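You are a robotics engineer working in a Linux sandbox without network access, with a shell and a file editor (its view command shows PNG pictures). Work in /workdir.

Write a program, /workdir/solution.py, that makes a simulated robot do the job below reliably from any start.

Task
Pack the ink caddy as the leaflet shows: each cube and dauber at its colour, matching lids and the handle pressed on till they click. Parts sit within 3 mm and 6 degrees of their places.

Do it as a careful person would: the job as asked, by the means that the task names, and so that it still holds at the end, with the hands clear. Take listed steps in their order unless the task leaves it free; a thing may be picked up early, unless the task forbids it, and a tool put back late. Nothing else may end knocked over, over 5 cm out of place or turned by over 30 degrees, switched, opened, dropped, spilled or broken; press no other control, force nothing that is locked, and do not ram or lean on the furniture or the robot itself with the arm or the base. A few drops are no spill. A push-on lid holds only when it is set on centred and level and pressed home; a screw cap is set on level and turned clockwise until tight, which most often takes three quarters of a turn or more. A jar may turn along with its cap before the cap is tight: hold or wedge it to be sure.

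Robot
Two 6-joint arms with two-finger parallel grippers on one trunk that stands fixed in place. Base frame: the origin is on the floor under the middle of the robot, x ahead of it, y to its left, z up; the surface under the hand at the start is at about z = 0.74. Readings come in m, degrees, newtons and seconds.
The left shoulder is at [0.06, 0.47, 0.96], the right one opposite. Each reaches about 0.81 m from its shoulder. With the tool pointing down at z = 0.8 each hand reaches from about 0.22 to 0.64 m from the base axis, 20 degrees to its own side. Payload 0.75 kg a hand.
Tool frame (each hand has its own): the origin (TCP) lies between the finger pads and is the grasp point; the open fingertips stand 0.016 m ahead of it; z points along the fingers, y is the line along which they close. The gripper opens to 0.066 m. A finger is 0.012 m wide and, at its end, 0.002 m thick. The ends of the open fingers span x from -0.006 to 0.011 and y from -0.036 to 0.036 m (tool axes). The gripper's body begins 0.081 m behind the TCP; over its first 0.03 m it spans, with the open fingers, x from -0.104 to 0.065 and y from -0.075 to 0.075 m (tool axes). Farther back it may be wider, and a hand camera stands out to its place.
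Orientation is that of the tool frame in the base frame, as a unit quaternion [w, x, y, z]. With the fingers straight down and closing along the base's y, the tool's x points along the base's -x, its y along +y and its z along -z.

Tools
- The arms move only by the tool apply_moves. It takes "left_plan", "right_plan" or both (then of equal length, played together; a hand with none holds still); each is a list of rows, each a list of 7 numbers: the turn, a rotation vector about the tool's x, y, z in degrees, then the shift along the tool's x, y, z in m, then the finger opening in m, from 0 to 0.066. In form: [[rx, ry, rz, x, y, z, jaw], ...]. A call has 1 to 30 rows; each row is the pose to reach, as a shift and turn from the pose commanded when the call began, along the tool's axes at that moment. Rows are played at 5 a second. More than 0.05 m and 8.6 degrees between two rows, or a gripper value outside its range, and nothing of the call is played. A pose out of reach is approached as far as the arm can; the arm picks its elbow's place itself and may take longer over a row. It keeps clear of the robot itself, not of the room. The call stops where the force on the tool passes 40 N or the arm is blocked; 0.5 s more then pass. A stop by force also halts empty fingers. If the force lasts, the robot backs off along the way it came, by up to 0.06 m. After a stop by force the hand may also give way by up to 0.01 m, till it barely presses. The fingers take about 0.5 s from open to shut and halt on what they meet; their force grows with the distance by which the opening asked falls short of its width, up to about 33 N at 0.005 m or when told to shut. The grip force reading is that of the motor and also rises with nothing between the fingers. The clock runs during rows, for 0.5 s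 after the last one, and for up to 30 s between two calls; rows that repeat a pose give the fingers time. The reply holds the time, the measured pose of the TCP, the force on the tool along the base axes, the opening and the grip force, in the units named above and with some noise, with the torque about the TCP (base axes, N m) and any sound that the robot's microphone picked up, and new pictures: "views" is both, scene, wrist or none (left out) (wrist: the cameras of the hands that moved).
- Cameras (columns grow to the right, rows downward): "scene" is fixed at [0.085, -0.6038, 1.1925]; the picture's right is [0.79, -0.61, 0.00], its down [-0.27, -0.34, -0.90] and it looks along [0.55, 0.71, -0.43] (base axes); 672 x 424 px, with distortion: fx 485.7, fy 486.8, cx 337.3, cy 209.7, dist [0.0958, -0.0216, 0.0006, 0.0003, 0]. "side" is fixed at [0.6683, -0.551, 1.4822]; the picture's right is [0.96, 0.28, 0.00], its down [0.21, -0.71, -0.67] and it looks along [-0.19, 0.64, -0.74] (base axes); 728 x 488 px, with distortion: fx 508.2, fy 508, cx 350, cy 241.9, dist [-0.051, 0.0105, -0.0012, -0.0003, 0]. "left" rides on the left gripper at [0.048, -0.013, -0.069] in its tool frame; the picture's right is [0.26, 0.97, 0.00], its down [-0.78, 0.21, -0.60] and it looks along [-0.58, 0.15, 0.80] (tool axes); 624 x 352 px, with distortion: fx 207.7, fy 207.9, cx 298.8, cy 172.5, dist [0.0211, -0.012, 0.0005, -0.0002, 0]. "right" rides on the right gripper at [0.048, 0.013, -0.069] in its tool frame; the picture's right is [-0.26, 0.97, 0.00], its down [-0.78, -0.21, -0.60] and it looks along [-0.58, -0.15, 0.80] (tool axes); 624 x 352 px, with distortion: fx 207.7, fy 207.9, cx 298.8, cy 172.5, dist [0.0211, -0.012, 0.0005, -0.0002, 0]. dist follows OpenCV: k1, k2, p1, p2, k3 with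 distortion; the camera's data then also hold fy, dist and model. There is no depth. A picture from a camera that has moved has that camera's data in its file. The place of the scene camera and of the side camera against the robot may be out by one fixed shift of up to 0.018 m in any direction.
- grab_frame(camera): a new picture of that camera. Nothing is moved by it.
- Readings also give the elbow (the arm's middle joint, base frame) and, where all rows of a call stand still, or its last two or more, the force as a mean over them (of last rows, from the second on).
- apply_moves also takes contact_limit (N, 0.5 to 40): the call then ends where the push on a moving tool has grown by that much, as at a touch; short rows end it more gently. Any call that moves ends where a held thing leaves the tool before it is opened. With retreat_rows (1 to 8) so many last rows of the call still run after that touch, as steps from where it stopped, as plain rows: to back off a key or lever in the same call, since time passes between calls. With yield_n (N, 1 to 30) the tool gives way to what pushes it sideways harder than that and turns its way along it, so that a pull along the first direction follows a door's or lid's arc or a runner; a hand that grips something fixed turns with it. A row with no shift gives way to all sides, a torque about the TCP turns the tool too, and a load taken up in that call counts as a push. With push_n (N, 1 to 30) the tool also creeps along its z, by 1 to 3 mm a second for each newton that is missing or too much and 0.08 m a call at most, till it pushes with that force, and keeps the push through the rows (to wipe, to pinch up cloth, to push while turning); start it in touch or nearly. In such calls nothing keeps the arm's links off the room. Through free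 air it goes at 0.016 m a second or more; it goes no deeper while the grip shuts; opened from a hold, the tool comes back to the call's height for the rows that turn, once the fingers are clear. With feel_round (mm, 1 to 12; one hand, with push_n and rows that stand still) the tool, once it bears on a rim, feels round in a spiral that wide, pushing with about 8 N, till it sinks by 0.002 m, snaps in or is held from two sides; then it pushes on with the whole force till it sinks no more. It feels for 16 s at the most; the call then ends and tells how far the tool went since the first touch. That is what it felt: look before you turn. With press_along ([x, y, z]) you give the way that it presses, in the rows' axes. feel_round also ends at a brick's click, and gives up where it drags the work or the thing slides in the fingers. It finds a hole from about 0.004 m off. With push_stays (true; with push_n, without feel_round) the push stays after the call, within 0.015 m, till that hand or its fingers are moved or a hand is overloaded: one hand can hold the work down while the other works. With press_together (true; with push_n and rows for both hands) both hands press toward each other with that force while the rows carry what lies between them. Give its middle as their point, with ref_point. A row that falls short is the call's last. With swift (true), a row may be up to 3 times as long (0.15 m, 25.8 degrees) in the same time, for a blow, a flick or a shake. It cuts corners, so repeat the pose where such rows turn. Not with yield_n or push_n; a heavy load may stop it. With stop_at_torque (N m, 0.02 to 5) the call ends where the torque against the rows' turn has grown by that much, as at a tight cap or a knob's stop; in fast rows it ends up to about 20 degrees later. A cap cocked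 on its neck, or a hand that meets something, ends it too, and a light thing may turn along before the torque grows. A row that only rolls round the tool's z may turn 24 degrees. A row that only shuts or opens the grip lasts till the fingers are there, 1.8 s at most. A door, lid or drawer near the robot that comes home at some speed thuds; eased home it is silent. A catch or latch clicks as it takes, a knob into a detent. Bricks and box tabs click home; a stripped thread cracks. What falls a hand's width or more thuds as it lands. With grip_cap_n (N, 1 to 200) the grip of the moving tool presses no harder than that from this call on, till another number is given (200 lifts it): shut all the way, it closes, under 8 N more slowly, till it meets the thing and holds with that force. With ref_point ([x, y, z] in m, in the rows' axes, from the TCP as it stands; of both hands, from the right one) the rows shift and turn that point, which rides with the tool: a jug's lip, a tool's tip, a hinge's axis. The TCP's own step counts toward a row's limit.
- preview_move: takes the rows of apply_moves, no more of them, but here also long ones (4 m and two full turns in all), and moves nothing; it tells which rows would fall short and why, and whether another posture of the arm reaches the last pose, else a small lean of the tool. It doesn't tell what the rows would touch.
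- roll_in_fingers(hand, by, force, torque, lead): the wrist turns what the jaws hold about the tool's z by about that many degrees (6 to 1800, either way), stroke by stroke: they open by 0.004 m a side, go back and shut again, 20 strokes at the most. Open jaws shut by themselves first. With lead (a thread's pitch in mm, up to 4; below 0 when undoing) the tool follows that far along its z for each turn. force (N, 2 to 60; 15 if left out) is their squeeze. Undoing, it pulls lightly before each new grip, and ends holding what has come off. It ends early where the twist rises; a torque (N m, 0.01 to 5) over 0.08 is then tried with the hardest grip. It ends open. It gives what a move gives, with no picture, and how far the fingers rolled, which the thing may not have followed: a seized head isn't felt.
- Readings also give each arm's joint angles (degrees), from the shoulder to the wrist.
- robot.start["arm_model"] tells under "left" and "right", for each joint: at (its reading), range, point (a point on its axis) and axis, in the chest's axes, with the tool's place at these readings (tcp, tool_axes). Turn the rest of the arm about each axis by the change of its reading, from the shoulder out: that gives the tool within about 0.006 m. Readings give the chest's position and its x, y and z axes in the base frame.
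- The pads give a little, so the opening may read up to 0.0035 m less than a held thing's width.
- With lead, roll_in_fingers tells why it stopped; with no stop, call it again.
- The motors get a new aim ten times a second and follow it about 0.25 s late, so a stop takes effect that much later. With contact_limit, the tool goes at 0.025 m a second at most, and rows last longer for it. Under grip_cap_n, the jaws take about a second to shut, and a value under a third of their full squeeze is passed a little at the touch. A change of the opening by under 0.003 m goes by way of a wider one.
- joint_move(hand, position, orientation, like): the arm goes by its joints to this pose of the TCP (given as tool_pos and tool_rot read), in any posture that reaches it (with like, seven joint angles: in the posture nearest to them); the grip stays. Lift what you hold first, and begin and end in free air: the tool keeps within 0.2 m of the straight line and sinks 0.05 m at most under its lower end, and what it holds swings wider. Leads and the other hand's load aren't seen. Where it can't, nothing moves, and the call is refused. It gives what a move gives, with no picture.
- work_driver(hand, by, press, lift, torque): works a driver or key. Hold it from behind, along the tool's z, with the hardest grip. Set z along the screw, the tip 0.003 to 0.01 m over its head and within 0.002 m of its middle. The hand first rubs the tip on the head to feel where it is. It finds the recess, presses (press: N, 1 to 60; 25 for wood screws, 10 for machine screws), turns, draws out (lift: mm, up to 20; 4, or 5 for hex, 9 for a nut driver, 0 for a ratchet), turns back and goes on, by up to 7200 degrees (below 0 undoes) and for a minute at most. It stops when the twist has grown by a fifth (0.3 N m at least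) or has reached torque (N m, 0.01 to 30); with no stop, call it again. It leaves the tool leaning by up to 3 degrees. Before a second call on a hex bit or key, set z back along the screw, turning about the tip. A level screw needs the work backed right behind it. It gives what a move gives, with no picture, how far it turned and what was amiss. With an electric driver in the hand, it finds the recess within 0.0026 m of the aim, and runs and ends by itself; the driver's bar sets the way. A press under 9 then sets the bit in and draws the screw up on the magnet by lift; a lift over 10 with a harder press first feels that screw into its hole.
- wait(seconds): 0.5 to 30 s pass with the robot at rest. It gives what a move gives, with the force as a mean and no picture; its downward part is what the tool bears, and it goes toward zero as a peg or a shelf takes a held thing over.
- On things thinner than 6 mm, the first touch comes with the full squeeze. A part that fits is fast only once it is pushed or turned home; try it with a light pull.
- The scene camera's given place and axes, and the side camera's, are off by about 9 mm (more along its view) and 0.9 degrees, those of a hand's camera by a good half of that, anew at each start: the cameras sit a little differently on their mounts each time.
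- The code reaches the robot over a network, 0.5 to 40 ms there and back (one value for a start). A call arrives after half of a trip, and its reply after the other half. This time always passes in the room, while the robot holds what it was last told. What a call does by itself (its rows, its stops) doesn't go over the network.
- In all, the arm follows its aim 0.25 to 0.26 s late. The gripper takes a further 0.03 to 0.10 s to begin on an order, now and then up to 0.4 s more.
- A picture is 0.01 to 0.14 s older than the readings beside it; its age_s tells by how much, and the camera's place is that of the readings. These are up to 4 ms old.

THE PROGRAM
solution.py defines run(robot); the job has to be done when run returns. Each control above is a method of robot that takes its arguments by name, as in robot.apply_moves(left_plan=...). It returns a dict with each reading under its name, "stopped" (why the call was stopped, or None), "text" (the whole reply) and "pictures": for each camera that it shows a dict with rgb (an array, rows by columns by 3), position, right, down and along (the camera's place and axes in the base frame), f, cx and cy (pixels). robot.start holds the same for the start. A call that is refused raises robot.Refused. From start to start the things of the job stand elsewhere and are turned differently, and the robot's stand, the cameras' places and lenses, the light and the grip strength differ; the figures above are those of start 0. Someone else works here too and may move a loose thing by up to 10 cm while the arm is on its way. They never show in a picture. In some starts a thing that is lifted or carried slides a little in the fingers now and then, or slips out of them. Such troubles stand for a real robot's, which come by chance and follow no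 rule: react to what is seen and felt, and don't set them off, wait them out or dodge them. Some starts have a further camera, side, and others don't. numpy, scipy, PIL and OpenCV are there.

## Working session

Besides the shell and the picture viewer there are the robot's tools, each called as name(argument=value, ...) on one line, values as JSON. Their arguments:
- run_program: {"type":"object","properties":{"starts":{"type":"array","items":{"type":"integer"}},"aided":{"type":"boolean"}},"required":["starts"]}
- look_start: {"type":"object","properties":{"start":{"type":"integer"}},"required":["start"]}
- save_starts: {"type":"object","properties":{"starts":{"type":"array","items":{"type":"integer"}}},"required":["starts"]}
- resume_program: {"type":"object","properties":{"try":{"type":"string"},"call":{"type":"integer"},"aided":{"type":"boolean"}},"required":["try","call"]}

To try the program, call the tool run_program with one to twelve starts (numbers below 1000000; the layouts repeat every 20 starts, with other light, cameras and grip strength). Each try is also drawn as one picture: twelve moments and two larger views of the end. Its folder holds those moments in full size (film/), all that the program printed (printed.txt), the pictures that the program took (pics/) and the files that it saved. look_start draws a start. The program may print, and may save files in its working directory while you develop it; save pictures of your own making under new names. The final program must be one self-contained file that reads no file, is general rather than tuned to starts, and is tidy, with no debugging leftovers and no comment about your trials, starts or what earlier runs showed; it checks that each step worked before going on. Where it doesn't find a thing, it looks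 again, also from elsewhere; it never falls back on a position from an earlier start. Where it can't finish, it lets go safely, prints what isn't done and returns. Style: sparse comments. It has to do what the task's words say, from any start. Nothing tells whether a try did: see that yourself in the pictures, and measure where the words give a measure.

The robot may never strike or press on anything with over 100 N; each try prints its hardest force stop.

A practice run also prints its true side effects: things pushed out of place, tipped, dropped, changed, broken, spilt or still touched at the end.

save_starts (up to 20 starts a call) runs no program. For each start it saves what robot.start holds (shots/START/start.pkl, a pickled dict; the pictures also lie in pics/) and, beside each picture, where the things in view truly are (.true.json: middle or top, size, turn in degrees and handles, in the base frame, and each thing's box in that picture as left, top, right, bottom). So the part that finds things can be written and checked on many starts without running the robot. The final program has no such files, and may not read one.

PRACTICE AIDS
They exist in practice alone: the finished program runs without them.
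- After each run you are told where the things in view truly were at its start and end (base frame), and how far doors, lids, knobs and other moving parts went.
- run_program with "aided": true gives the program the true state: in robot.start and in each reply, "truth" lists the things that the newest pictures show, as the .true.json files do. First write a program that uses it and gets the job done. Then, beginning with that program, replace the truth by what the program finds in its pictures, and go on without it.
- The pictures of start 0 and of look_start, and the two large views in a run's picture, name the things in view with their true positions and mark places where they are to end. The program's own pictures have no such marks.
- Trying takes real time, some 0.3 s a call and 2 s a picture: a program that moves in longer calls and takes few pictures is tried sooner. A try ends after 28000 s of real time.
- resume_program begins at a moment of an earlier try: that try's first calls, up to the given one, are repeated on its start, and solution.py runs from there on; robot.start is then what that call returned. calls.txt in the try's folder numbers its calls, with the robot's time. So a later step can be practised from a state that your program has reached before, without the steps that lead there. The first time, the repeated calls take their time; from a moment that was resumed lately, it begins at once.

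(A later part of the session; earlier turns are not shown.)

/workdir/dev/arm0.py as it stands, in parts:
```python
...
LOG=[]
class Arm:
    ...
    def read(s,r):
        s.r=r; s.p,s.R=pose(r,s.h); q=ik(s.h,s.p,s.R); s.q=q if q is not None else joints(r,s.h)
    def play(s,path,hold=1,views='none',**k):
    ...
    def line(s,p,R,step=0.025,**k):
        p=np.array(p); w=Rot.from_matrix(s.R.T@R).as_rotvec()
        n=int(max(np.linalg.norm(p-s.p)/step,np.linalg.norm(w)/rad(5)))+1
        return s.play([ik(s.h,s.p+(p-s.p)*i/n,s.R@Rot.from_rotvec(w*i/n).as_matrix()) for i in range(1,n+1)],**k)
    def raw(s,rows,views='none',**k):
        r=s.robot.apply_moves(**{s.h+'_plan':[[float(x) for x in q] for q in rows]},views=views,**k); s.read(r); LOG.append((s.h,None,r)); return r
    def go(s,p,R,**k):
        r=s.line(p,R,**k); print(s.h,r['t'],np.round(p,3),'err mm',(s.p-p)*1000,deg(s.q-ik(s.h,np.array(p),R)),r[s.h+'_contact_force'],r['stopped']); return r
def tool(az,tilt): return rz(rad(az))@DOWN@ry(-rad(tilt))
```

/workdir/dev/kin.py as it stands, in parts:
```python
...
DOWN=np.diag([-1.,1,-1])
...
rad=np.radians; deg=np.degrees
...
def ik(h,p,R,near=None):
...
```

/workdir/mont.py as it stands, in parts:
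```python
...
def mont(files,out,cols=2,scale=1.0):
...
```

```bash
cd /workdir; cat dev/kin.py dev/arm0.py > solution.py; cat >> solution.py <<'E'
def run(robot):
    L,Rr=Arm(robot,'left'),Arm(robot,'right')
    def tag(t): LOG.append(('tag',t,None))
    Rr.go([0.35,-0.3,0.98],DOWN)
    L.jaw=0
    L.go([0.48,0.062,0.84],tool(0,12))
    L.go([0.48,0.062,0.795],tool(0,12))
    L.go([0.48,0.062,0.755],tool(0,12),step=0.005,contact_limit=6)
    z=L.p[2]+.001
    L.go([0.295,0.02,z],tool(0,12),step=0.01)
    L.go([0.32,0.02,0.86],tool(0,10),views='wrist')
    print(L.r['truth'][0])
    for A,s in((L,1),(Rr,-1)):
        tag('caddy'+A.h); A.jaw=0.066
        for p,az,t in [((.36,.02,.90),0,0),((.38,.05,.82),0,0),((.36,-.02,.82),-40,20),((.36,.02,.85),-90,20),((.36,.06,.83),-170,-10),((.33,.06,.83),80,0),((.33,.06,.95),0,-10)]:
            A.go(np.array(p)*[1,s,1],tool(az*s,t),views='wrist')
        tag('fingers'+A.h)
        A.go([0.36,0.5*s,0.80],tool(80*s,-10))
        for j in(.066,.05,.033,.016,.0):
            A.jaw=j; A.raw([[0,0,0,0,0,0,j]]*4,views='wrist')
        A.jaw=.066
        A.go([0.35,0.35*s,0.98],DOWN)
    tag('cube')
    for p,az,t in [((.402,.253,.80),0,0),((.39,.253,.785),30,20),((.37,.25,.77),0,35),((.402,.253,.785),-70,15)]: L.go(p,tool(az,t),views='wrist')
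    L.go([0.45,0.26,0.86],DOWN); tag('dauber')
    for p,az,t in [((.545,.267,.81),0,10),((.53,.267,.80),0,30),((.563,.267,.82),-60,20),((.60,.28,.85),0,10),((.65,.234,.80),-10,28)]: L.go(p,tool(az,t),views='wrist')
    L.go([0.45,0.26,0.9],DOWN);L.go([0.35,0.35,0.98],DOWN); tag('lid')
    Rr.go([.49,-.389,.85],DOWN)
    for p,az,t in [((.49,-.389,.79),0,0),((.48,-.389,.78),30,20),((.46,-.389,.77),0,35),((.49,-.389,.78),-70,15)]: Rr.go(p,tool(az,t),views='wrist')
    Rr.go([.48,-.25,.92],DOWN); tag('handle')
    for p,az,t in [((.52,-.22,.86),0,15),((.52,-.22,.83),0,35),((.53,-.15,.82),0,30),((.53,-.30,.82),0,30),((.53,-.30,.90),40,10),((.58,-.24,.90),90,10)]: Rr.go(p,tool(az,t),views='wrist')
    Rr.go([.45,-.2,.98],DOWN); tag('hull')
    L.go([0.33,0.14,0.93],tool(-90,20))
    for az in(0,45,90,135,179):
        Rr.go([.36,-.13,.95],tool(az,0)); r=robot.grab_frame(camera='left'); LOG.append(('hull',Rr.r,r)); 
    print(r['text'])
    pickle.dump(LOG,open('log.pkl','wb'))
E
```

```text
(no output)
```

run_program(starts=[7], aided=true)

```text
start 7: the program crashed; ended at 72 s after 38 calls; force stops 0; side effects: none; picture: runs/005_start7/film.png
truly, at the start (base frame, m): weighted ink caddy middle [0.531, 0.058, 0.756], turned 85.0 degrees; red ink cube middle [0.405, 0.346, 0.75], turned 150.0 degrees; red dauber middle [0.65, 0.374, 0.748], turned -90.0 degrees; orange ink cube middle [0.533, 0.45, 0.759], turned 82.0 degrees; orange dauber middle [0.563, 0.267, 0.773], turned 122.0 degrees; yellow ink cube middle [0.402, 0.253, 0.75], turned 115.0 degrees; yellow dauber middle [0.647, 0.3, 0.764], turned 159.0 degrees; green ink cube middle [0.506, 0.211, 0.759], turned 1.0 degrees; green dauber middle [0.655, 0.234, 0.748], turned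 96.0 degrees; blue ink cube middle [0.534, 0.33, 0.759], turned -90.0 degrees; blue dauber middle [0.599, 0.483, 0.764], turned -125.0 degrees; purple ink cube middle [0.472, 0.432, 0.759], turned -62.0 degrees; purple dauber middle [0.598, 0.31, 0.773], turned -90.0 degrees; red lid middle [0.491, -0.389, 0.745], turned 145.0 degrees; orange lid middle [0.424, -0.314, 0.751], turned 147.0 degrees; yellow lid middle [0.543, -0.144, 0.754], turned -92.0 degrees
truly, at the end (base frame, m): weighted ink caddy middle [0.529, 0.059, 0.756], turned 84.0 degrees; red ink cube middle [0.405, 0.346, 0.75], turned 150.0 degrees; red dauber middle [0.65, 0.374, 0.748], turned -90.0 degrees; orange ink cube middle [0.533, 0.45, 0.759], turned 82.0 degrees; orange dauber middle [0.563, 0.267, 0.773], turned 122.0 degrees; yellow ink cube middle [0.402, 0.253, 0.75], turned 115.0 degrees; yellow dauber middle [0.647, 0.3, 0.764], turned 159.0 degrees; green ink cube middle [0.506, 0.211, 0.759], turned 1.0 degrees; green dauber middle [0.655, 0.234, 0.748], turned 96.0 degrees; blue ink cube middle [0.534, 0.33, 0.759], turned -90.0 degrees; blue dauber middle [0.599, 0.483, 0.764], turned -125.0 degrees; purple ink cube middle [0.472, 0.432, 0.759], turned -62.0 degrees; purple dauber middle [0.598, 0.31, 0.773], turned -90.0 degrees; red lid middle [0.491, -0.389, 0.745], turned 145.0 degrees; orange lid middle [0.424, -0.314, 0.751], turned 147.0 degrees; yellow lid middle [0.543, -0.144, 0.754], turned -92.0 degrees
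] [ 3.33  2.52  0.2  -9.49 -4.78 28.68] [7.3, 6.3, -1.9] None
right 55.9 [ 0.36 -0.06  0.83] err mm [-7.   0.3 -4. ] [ 0.63 -0.07  0.96  0.12 -0.49 -0.45] [4.5, 6.1, -2.1] None
right 59.2 [ 0.33 -0.06  0.83] err mm [ 8.3 -1.4 -4.1] [   0.54   -1.02    2.92   -4.21   -5.22 -311.5 ] [1.7, 2.2, -4.4] None
right 60.0 [ 0.33 -0.06  0.95] err mm [   7.6   -1.5 -121.3] [   3.85    1.82   20.8   -12.2   -31.94 -227.96] [0.7, 0.6, -3.4] None
right 60.8 [ 0.36 -0.5   0.8 ] err mm [-23.  435.1  36.3] [  69.13   18.43  -42.37  -18.89   14.88 -232.36] [5.3, 7.9, -1.3] None
right 69.6 [ 0.35 -0.35  0.98] err mm [ -12.9  282.8 -139.9] [  34.8    37.98  -25.39   -5.36  -17.75 -197.77] [5.5, 6.9, -1.7] None
left 70.3 [0.4  0.25 0.8 ] err mm [ -60.8 -188.5   52. ] [  24.62    4.68  -20.14   -5.23    9.06 -207.49] [2.9, -4.1, -0.8] None
left 71.1 [0.39 0.25 0.79] err mm [ -48.4 -187.4   66. ] [  14.27    5.53  -29.09   26.78   18.72 -273.86] [4.0, -6.1, -1.1] None
left 71.8 [0.37 0.25 0.77] err mm [ -29.1 -182.2   78.9] [   8.83    6.59  -45.48   87.6    30.53 -312.36] [4.2, -5.8, -1.5] None
Traceback (most recent call last):
  File "solution.py", line 86, in run
    for p,az,t in [((.402,.253,.80),0,0),((.39,.253,.785),30,20),((.37,.25,.77),0,35),((.402,.253,.785),-70,15)]: L.go(p,tool(az,t),views='wrist')
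                                                                                                                  ~~~~^^^^^^^^^^^^^^^^^^^^^^^^^^^^
  File "solution.py", line 61, in go
    r=s.line(p,R,**k); print(s.h,r['t'],np.round(p,3),'err mm',(s.p-p)*1000,deg(s.q-ik(s.h,np.array(p),R)),r[s.h+'_contact_force'],r['stopped']); return r
  File "solution.py", line 57, in line
    return s.play([ik(s.h,s.p+(p-s.p)*i/n,s.R@Rot.from_rotvec(w*i/n).as_matrix()) for i in range(1,n+1)],**k)
           ~~~~~~^^^^^^^^^^^^^^^^^^^^^^^^^^^^^^^^^^^^^^^^^^^^^^^^^^^^^^^^^^^^^^^^^^^^^^^^^^^^^^^^^^^^^^^^^^^^
  File "solution.py", line 51, in play
    r=s.robot.apply_moves(**{s.h+'_plan':rows+[rows[-1]]*hold},views=views,**k); s.read(r)
Refused: the rows must be a list of 1 to 30 entries
```

```bash
cd /workdir; head -32 runs/005_start7/printed.txt | cut -c1-330
```

```text
right 2.6 [ 0.35 -0.3   0.98] err mm [ 0.   1.2 -1.3] [ 0.35  0.29 -0.08 -0.31 -0.03  0.67] [6.6, 5.1, 1.7] None
left 6.2 [0.48 0.06 0.84] err mm [ 0.   0.2 -2.1] [-0.17  0.48 -0.6   0.53  0.53 -0.04] [-7.9, 8.4, -0.1] None
left 7.3 [0.48 0.06 0.8 ] err mm [-0.1  1.2 -1.4] [ 0.02 -0.06  0.44 -0.34 -0.31 -0.02] [1.9, -1.0, 1.2] None
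left 9.2 [0.48 0.06 0.76] err mm [-0.7 -0.2 16.5] [ 0.17 -1.86  0.37 -0.2   1.4  -0.09] [-2.5, 0.6, 1.0] stopped in row 7 (left hand): the force on the tool changed by as much as was asked; the commanded pose now lies on the row's line, as far along as the tool got
left 13.8 [0.29 0.02 0.77] err mm [-0.1  2.9  3.1] [-0.09 -0.6   0.47  0.    0.46 -0.15] [3.8, -7.3, -3.6] None
left 15.3 [0.32 0.02 0.86] err mm [-0.5  0.3  1.7] [-0.03 -0.09 -0.21  0.23  0.49 -0.18] [-0.4, 0.3, -3.2] None
{'name': 'weighted ink caddy', 'centre': [0.529, 0.059, 0.756], 'size': [0.2, 0.164, 0.032], 'yaw': 84.0, 'tilt': 0, 'foot_top_z': [0.74, 0.772]}
left 16.8 [0.36 0.02 0.9 ] err mm [-0.4 -0.8  3.6] [ 0.09 -0.54  0.29 -0.03 -0.32 -0.36] [-6.3, 8.4, -1.2] None
left 18.3 [0.38 0.05 0.82] err mm [-0.7  0.5 -0.7] [-0.05  0.11 -0.06  0.22  0.25  0.21] [2.0, -2.4, 2.6] None
left 21.1 [ 0.36 -0.02  0.82] err mm [ 0.3  2.2 -5.4] [-0.12  0.39  0.32 -0.13 -0.32  0.3 ] [5.3, -6.4, -2.2] None
left 24.0 [0.36 0.02 0.85] err mm [ 0.2 -1.6  0. ] [ 0.21  0.14 -0.26 -0.42 -0.15 -0.05] [0.2, -0.9, -4.1] None
left 28.2 [0.36 0.06 0.83] err mm [0.5 1.  0.6] [-0.26 -0.18  0.16  0.45 -0.07 -0.47] [5.5, -6.5, -1.3] None
left 31.6 [0.33 0.06 0.83] err mm [12.7 -0.5  2. ] [   0.04   -1.22    1.96   -3.6    -4.63 -311.59] [0.1, 1.2, -4.4] None
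left 32.3 [0.33 0.06 0.95] err mm [  12.8   -1.2 -114.4] [   3.34    1.54   19.85  -11.68  -31.64 -228.31] [2.7, -3.5, -2.4] None
left 33.1 [0.36 0.5  0.8 ] err mm [ -18.5 -436.6   41.2] [  68.58   18.15  -42.92  -18.29   14.86 -232.72] [4.9, -6.6, -2.0] None
left 41.7 [0.35 0.35 0.98] err mm [  -8.5 -284.5 -135.7] [  34.34   38.07  -26.45   -4.91  -17.12 -197.66] [4.1, -6.1, -1.1] None
right 44.6 [ 0.36 -0.02  0.9 ] err mm [ -1.  -19.7  -4.4] [-1.25 -2.88  6.07  0.39 -1.95 -1.21] [-6.9, -9.4, -1.6] None
right 46.2 [ 0.38 -0.05  0.82] err mm [ 4.3 11.2 29.5] [ 0.12 -2.69 -0.87  0.7  -0.28 -0.93] [-0.6, 1.3, 19.3] None
right 48.5 [0.36 0.02 0.82] err mm [  7.5 -21.3 -24.9] [-1.8   2.35 -0.19  0.71  2.59  3.18] [7.2, -1.0, 7.4] None
right 50.9 [ 0.36 -0.02  0.85] err mm [ -1.7   7.9 -24.9] [ 3.33  2.52  0.2  -9.49 -4.78 28.68] [7.3, 6.3, -1.9] None
right 55.9 [ 0.36 -0.06  0.83] err mm [-7.   0.3 -4. ] [ 0.63 -0.07  0.96  0.12 -0.49 -0.45] [4.5, 6.1, -2.1] None
right 59.2 [ 0.33 -0.06  0.83] err mm [ 8.3 -1.4 -4.1] [   0.54   -1.02    2.92   -4.21   -5.22 -311.5 ] [1.7, 2.2, -4.4] None
right 60.0 [ 0.33 -0.06  0.95] err mm [   7.6   -1.5 -121.3] [   3.85    1.82   20.8   -12.2   -31.94 -227.96] [0.7, 0.6, -3.4] None
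right 60.8 [ 0.36 -0.5   0.8 ] err mm [-23.  435.1  36.3] [  69.13   18.43  -42.37  -18.89   14.88 -232.36] [5.3, 7.9, -1.3] None
right 69.6 [ 0.35 -0.35  0.98] err mm [ -12.9  282.8 -139.9] [  34.8    37.98  -25.39   -5.36  -17.75 -197.77] [5.5, 6.9, -1.7] None
left 70.3 [0.4  0.25 0.8 ] err mm [ -60.8 -188.5   52. ] [  24.62    4.68  -20.14   -5.23    9.06 -207.49] [2.9, -4.1, -0.8] None
left 71.1 [0.39 0.25 0.79] err mm [ -48.4 -187.4   66. ] [  14.27    5.53  -29.09   26.78   18.72 -273.86] [4.0, -6.1, -1.1] None
left 71.8 [0.37 0.25 0.77] err mm [ -29.1 -182.2   78.9] [   8.83    6.59  -45.48   87.6    30.53 -312.36] [4.2, -5.8, -1.5] None
Traceback (most recent call last):
```

```bash
cd /workdir; python3 - <<'E'
s=open('dev/arm0.py').read()
s=s.replace("""    def go(s,p,R,**k):
        r=s.line(p,R,**k);""","""    def swing(s,p,R,views='none',**k):
        q=ik(s.h,np.array(p),R); assert q is not None and abs(q[5])<rad(174),(p,q)
        n=int(max(abs(q-s.q).max()/rad(6),np.linalg.norm(p-s.p)/.03,Rot.from_matrix(s.R.T@R).magnitude()/rad(5)))+2
        path=list(np.linspace(s.q,q,n+1)[1:])
        while len(path)>20: s.play(path[:18],hold=0); path=path[18:]
        return s.play(path,views=views)
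    def go(s,p,R,**k):
        r=(s.line if 'step' in k else s.swing)(np.array(p),R,**k);""")
open('dev/arm0.py','w').write(s)
s=open('solution.py').read(); s=s[s.index('def run(robot)'):]
s=s.replace("contact_limit=6","contact_limit=12").replace("z=L.p[2]+.001","z=L.p[2]-.001; L.raw([[0,0,0,0,0,0,0]],views='wrist')").replace("L.go([0.48,0.062,0.795],tool(0,12))","L.go([0.48,0.062,0.795],tool(0,12),views='wrist')")
s=s.replace("L.go([0.32,0.02,0.86],tool(0,10),views='wrist')","L.go([0.32,0.02,0.86],tool(0,10),views='wrist',step=.02)")
s=s.replace("((.33,.06,.83),80,0)","((.35,.06,.88),-50,0),((.33,.06,.83),80,0)").replace("A.go([0.36,0.5*s,0.80],tool(80*s,-10))","A.go([0.36,0.4*s,0.95],tool(0,0)); A.go([0.33,0.48*s,0.80],tool(60*s,-10))")
open('solution.py','w').write(open('dev/kin.py').read()+open('dev/arm0.py').read()+s)
E
```

```text
(no output)
```

run_program(starts=[7], aided=true)

```text
start 7: the program ran to its end; ended at 218 s after 83 calls; force stops 0; side effects: none; picture: runs/006_start7/film.png
truly, at the start (base frame, m): weighted ink caddy middle [0.531, 0.058, 0.756], turned 85.0 degrees; red ink cube middle [0.405, 0.346, 0.75], turned 150.0 degrees; red dauber middle [0.65, 0.374, 0.748], turned -90.0 degrees; orange ink cube middle [0.533, 0.45, 0.759], turned 82.0 degrees; orange dauber middle [0.563, 0.267, 0.773], turned 122.0 degrees; yellow ink cube middle [0.402, 0.253, 0.75], turned 115.0 degrees; yellow dauber middle [0.647, 0.3, 0.764], turned 159.0 degrees; green ink cube middle [0.506, 0.211, 0.759], turned 1.0 degrees; green dauber middle [0.655, 0.234, 0.748], turned 96.0 degrees; blue ink cube middle [0.534, 0.33, 0.759], turned -90.0 degrees; blue dauber middle [0.599, 0.483, 0.764], turned -125.0 degrees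; purple ink cube middle [0.472, 0.432, 0.759], turned -62.0 degrees; purple dauber middle [0.598, 0.31, 0.773], turned -90.0 degrees; red lid middle [0.491, -0.389, 0.745], turned 145.0 degrees; orange lid middle [0.424, -0.314, 0.751], turned 147.0 degrees; yellow lid middle [0.543, -0.144, 0.754], turned -92.0 degrees
truly, at the end (base frame, m): weighted ink caddy middle [0.45, 0.057, 0.756], turned 80.0 degrees; red ink cube middle [0.405, 0.346, 0.75], turned 150.0 degrees; red dauber middle [0.65, 0.374, 0.748], turned -90.0 degrees; orange ink cube middle [0.533, 0.45, 0.759], turned 82.0 degrees; orange dauber middle [0.563, 0.267, 0.773], turned 122.0 degrees; yellow ink cube middle [0.402, 0.253, 0.75], turned 115.0 degrees; yellow dauber middle [0.647, 0.3, 0.764], turned 159.0 degrees; green ink cube middle [0.506, 0.211, 0.759], turned 1.0 degrees; green dauber middle [0.655, 0.234, 0.748], turned 96.0 degrees; blue ink cube middle [0.534, 0.33, 0.759], turned -90.0 degrees; blue dauber middle [0.599, 0.483, 0.764], turned -125.0 degrees; purple ink cube middle [0.472, 0.432, 0.759], turned -62.0 degrees; purple dauber middle [0.598, 0.31, 0.773], turned -90.0 degrees; red lid middle [0.491, -0.388, 0.745], turned 144.0 degrees; orange lid middle [0.424, -0.314, 0.751], turned 147.0 degrees; yellow lid middle [0.543, -0.144, 0.754], turned -92.0 degrees
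 [-0.1   0.17  0.06  0.1  -0.13 -0.18] [2.1, -0.1, 2.7] None
left 155.0 [0.45 0.26 0.9 ] err mm [-0.2 -1.5  0.2] [ 0.2   0.17 -0.32 -0.05  0.3   0.22] [6.8, -3.1, -2.0] None
left 157.2 [0.35 0.35 0.98] err mm [-1.2  1.   0.8] [-0.25 -0.7   0.6   0.26 -0.5  -0.32] [5.7, -2.7, -0.1] None
right 159.5 [ 0.49 -0.39  0.85] err mm [ 0.6  0.  -2.1] [-0.07  0.29 -0.03  0.13 -0.29 -0.48] [-7.7, -2.1, 1.3] None
right 160.8 [ 0.49 -0.39  0.79] err mm [ 0.6 -1.4  0.8] [-0.13 -0.09 -0.02 -0.18  0.02  0.67] [2.0, 0.4, 2.5] None
right 163.6 [ 0.48 -0.39  0.78] err mm [-1.4  1.1 -3.4] [ 0.07  0.51 -0.08  0.53  0.12 -0.77] [6.5, 1.6, -2.9] None
right 171.7 [ 0.46 -0.39  0.77] err mm [-1.3  0.  -0.9] [ 0.15  0.07  0.17  0.39  0.22 -0.51] [4.6, 2.3, -5.6] None
right 177.4 [ 0.49 -0.39  0.78] err mm [ 0.3 -0.3  0.6] [-0.08 -0.01 -0.17  0.19  0.23  0.03] [-6.4, -2.9, 0.8] None
right 181.4 [ 0.48 -0.25  0.92] err mm [-0.6  0.4 -2.7] [ 0.2   0.37 -0.07 -0.31  0.12  0.52] [0.0, -0.6, -3.4] None
right 183.1 [ 0.52 -0.22  0.86] err mm [1.2 0.3 2.9] [-0.2  -0.28 -0.08  0.52 -0.14 -0.26] [0.8, 1.1, 2.9] None
right 185.5 [ 0.52 -0.22  0.83] err mm [ 0.  -1.4 -3.7] [-0.09  0.41  0.11 -0.68 -0.16  0.28] [7.1, 3.4, -2.6] None
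right 187.2 [ 0.53 -0.15  0.82] err mm [-1.3  1.   2. ] [ 0.14 -0.33  0.2   0.14  0.02 -0.22] [-6.3, -6.2, 1.3] None
right 189.4 [ 0.53 -0.3   0.82] err mm [ 0.   0.3 -2. ] [ 0.16  0.3   0.02 -1.19 -0.1   1.25] [6.0, 3.7, -3.0] None
right 192.9 [ 0.53 -0.3   0.9 ] err mm [ 0.1 -2.   1.7] [-0.24 -0.22  0.03  0.04  0.2  -0.02] [-1.4, -0.7, -4.8] None
right 196.1 [ 0.58 -0.24  0.9 ] err mm [0.2 0.9 4.1] [ 0.04 -0.08 -0.62  0.09  0.57  0.06] [-12.6, -3.7, -2.3] None
right 200.8 [ 0.45 -0.2   0.98] err mm [ 0.3 -0.8 -4.1] [-0.12  0.24  0.41  0.04 -0.39 -0.  ] [8.7, 5.6, -0.7] None
left 205.6 [0.33 0.14 0.93] err mm [ 3.   0.2 -2.9] [-0.22  0.71 -0.48 -0.25  0.1   0.07] [-2.3, 3.5, -0.4] None
right 207.3 [ 0.36 -0.13  0.95] err mm [ 0.2 -0.3  0.7] [ 0.   -0.32  0.36 -0.11 -0.44 -0.2 ] [5.2, 7.6, 0.6] None
right 210.1 [ 0.36 -0.13  0.95] err mm [-2.8 -1.9  1.5] [ 0.13 -0.42  0.36 -0.06  0.47  0.12] [1.2, 2.3, -0.4] None
right 212.9 [ 0.36 -0.13  0.95] err mm [-0.4  1.4 -3.6] [ 0.1   0.39  0.1   0.13 -0.38 -0.09] [-5.1, -6.0, -1.6] None
right 215.7 [ 0.36 -0.13  0.95] err mm [ 0.6  0.1 -3.5] [-0.02  0.4   0.07 -0.08 -0.25 -0.22] [-3.9, -3.6, -1.2] None
right 218.4 [ 0.36 -0.13  0.95] err mm [ 1.  -0.1 -3.1] [-0.    0.43 -0.06 -0.23 -0.11  0.31] [-3.2, -4.5, -2.8] None
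taken
```

```bash
cd /workdir; head -7 runs/006_start7/printed.txt | cut -c1-250; cat > lg.py <<'E'
import pickle
def groups(f):
    G={};t='start'
    for a,b,r in pickle.load(open(f,'rb')):
        if a=='tag': t=b; continue
        if a=='hull': G.setdefault(t,[]).append(('left',r['pictures']['left'],b)); continue
        if a in r['pictures']: G.setdefault(t,[]).append((a,r['pictures'][a],r))
    return G
E
python3 - <<'E'
from lg import *; from mont import mont
G=groups('runs/006_start7/log.pkl'); print({k:len(v) for k,v in G.items()})
b=lambda t,i,c=None:(G[t][i][1]['rgb'][:,:,::-1] if c is None else G[t][i][1]['rgb'][c[0]:c[1],c[2]:c[3],::-1]).copy()
c=(60,260,180,420)
mont([b('cube',i,c) for i in (0,1,2)]+[b('lid',i,c) for i in (0,1,2)]+[b('dauber',i,c) for i in (0,1,4)],'v/a.png',3,2)
mont([b('handle',i) for i in (1,2,4,5)]+[b('hull',i) for i in (0,2)],'v/b.png',2,1.1)
E
```

```text
right 2.6 [ 0.35 -0.3   0.98] err mm [-0.1  1.3 -1.9] [ 0.34  0.38 -0.06 -0.25 -0.04  0.18] [6.5, 5.1, 1.6] None
left 6.0 [0.48 0.06 0.84] err mm [ 0.2 -0.5 -3. ] [ 0.06  0.53 -0.44 -0.13  0.14  0.21] [-7.2, 7.7, 0.6] None
left 7.3 [0.48 0.06 0.8 ] err mm [-1.6  0.5 -0.4] [ 0.07 -0.16  0.37  0.05  0.01  0.06] [1.7, -1.0, 1.3] None
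left 8.8 [0.48 0.06 0.76] err mm [-1.2 -0.8 34.6] [ 0.16 -3.55 -0.02  0.31  3.48 -0.78] [-0.8, 0.7, 1.8] stopped in row 5 (left hand): the force on the tool changed by as much as was asked; the commanded pose now lies on the row's line, as far along 
left 14.1 [0.29 0.02 0.79] err mm [-0.6  2.2  2.4] [-0.04 -0.4   0.2   0.13  0.6   0.26] [2.7, -7.7, -3.3] None
left 15.6 [0.32 0.02 0.86] err mm [0.8 0.2 1.3] [-0.09 -0.19  0.08 -0.01 -0.1  -0.66] [-0.8, 0.8, -4.1] None
{'name': 'weighted ink caddy', 'centre': [0.45, 0.057, 0.756], 'size': [0.2, 0.164, 0.032], 'yaw': 80.0, 'tilt': 0, 'foot_top_z': [0.74, 0.772]}
{'start': 3, 'caddyleft': 8, 'fingersleft': 5, 'caddyright': 8, 'fingersright': 5, 'cube': 4, 'dauber': 5, 'lid': 4, 'handle': 6, 'hull': 5}
```

View /workdir/v/a.png

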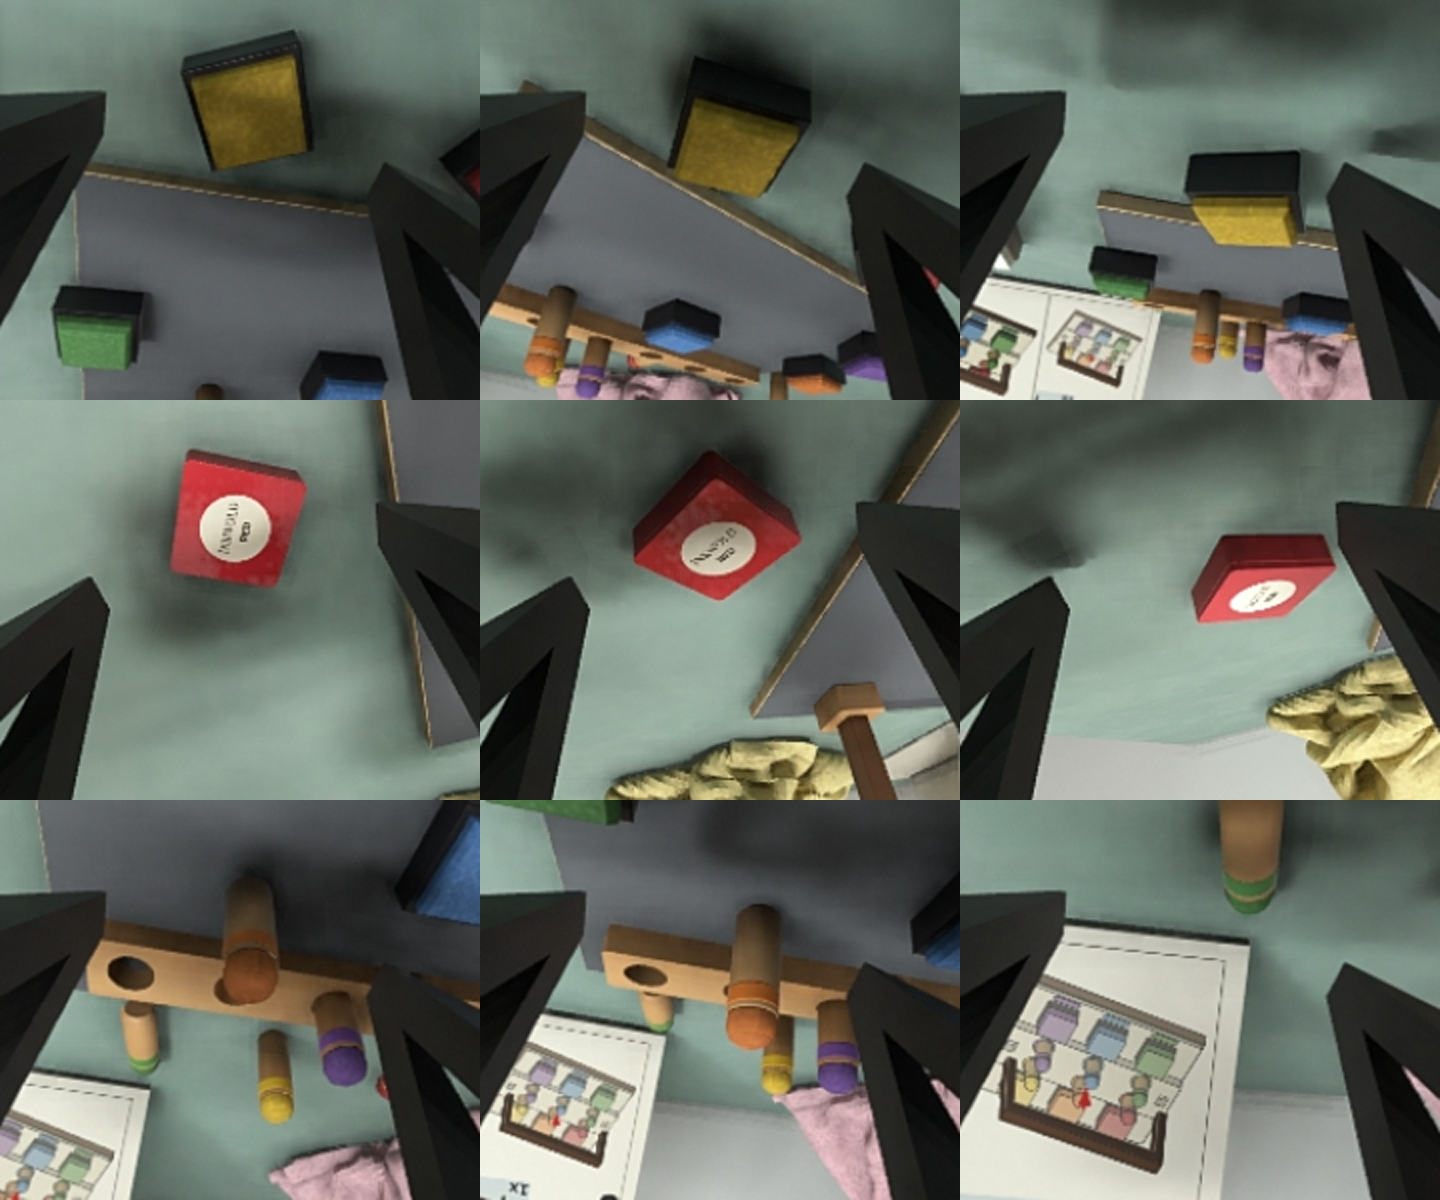

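View /workdir/v/b.png

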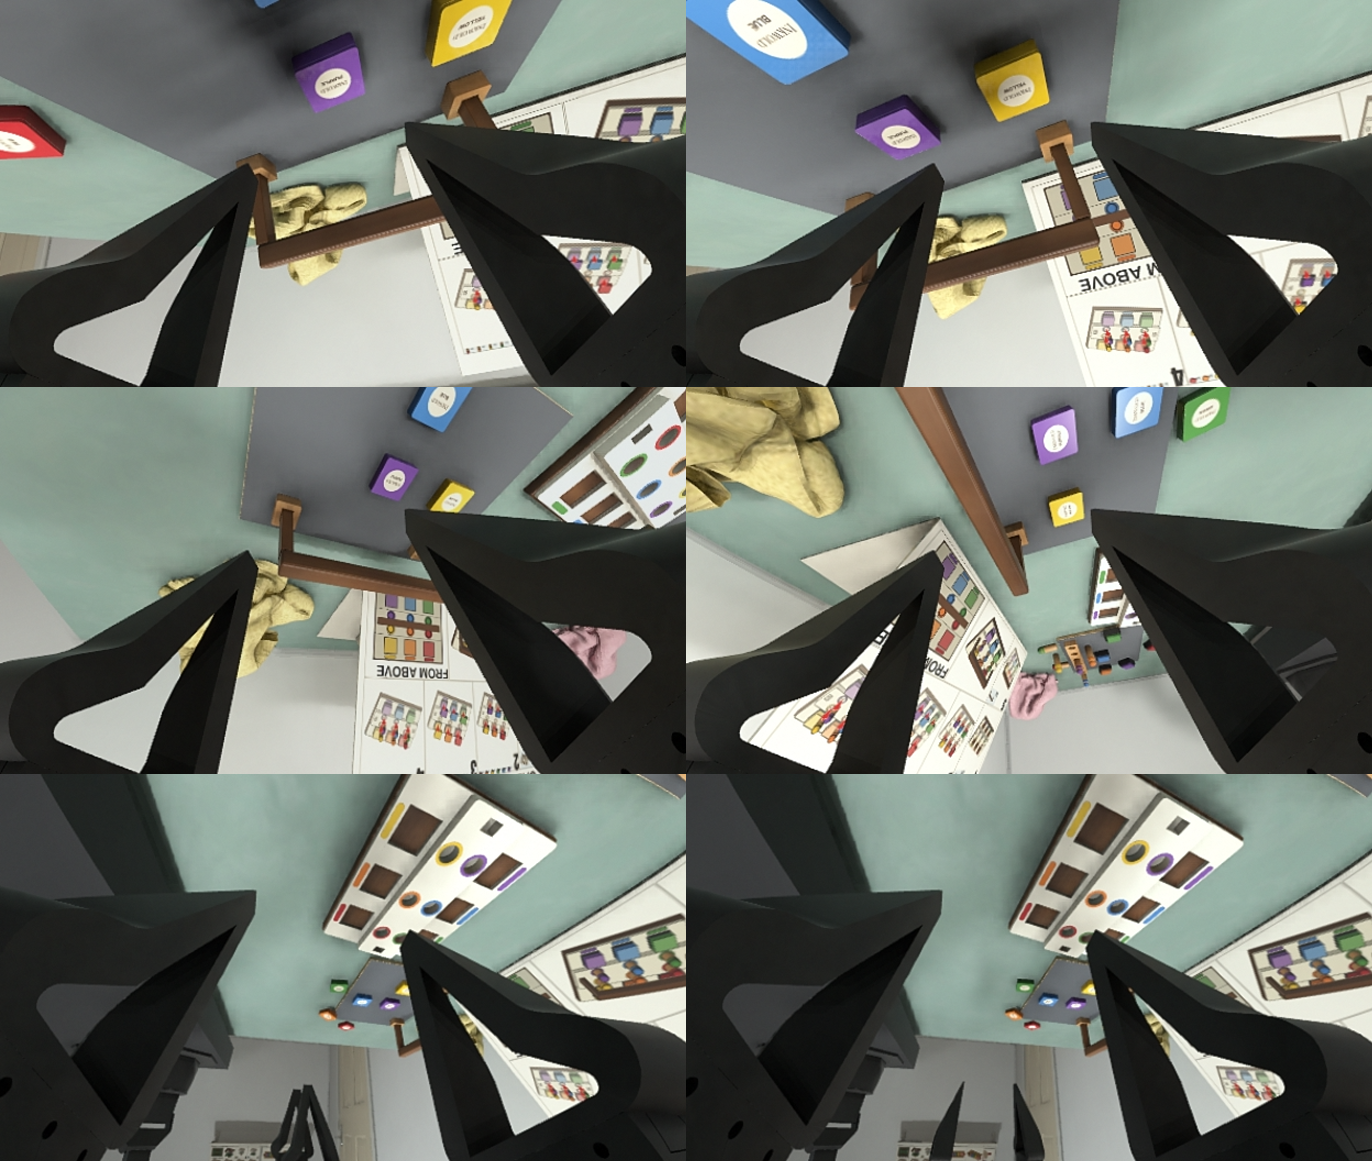

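```bash
cd /workdir
python3 - <<'E'
from lg import *; from mont import mont
import numpy as np,cv2
G=groups('runs/006_start7/log.pkl')
ims=[]
for t in('fingersleft',):
    for i in (0,2,3,4):
        im=G[t][i][1]['rgb'][:,:,::-1].astype(np.float32); print(G[t][i][2]['left_width'])
        im=(255*(im/255)**.55).astype(np.uint8); ims.append(im.copy())
mont(ims,'v/a.png',2,1.25)
E
```

```text
0.0659
0.0329
0.016
0.0
```

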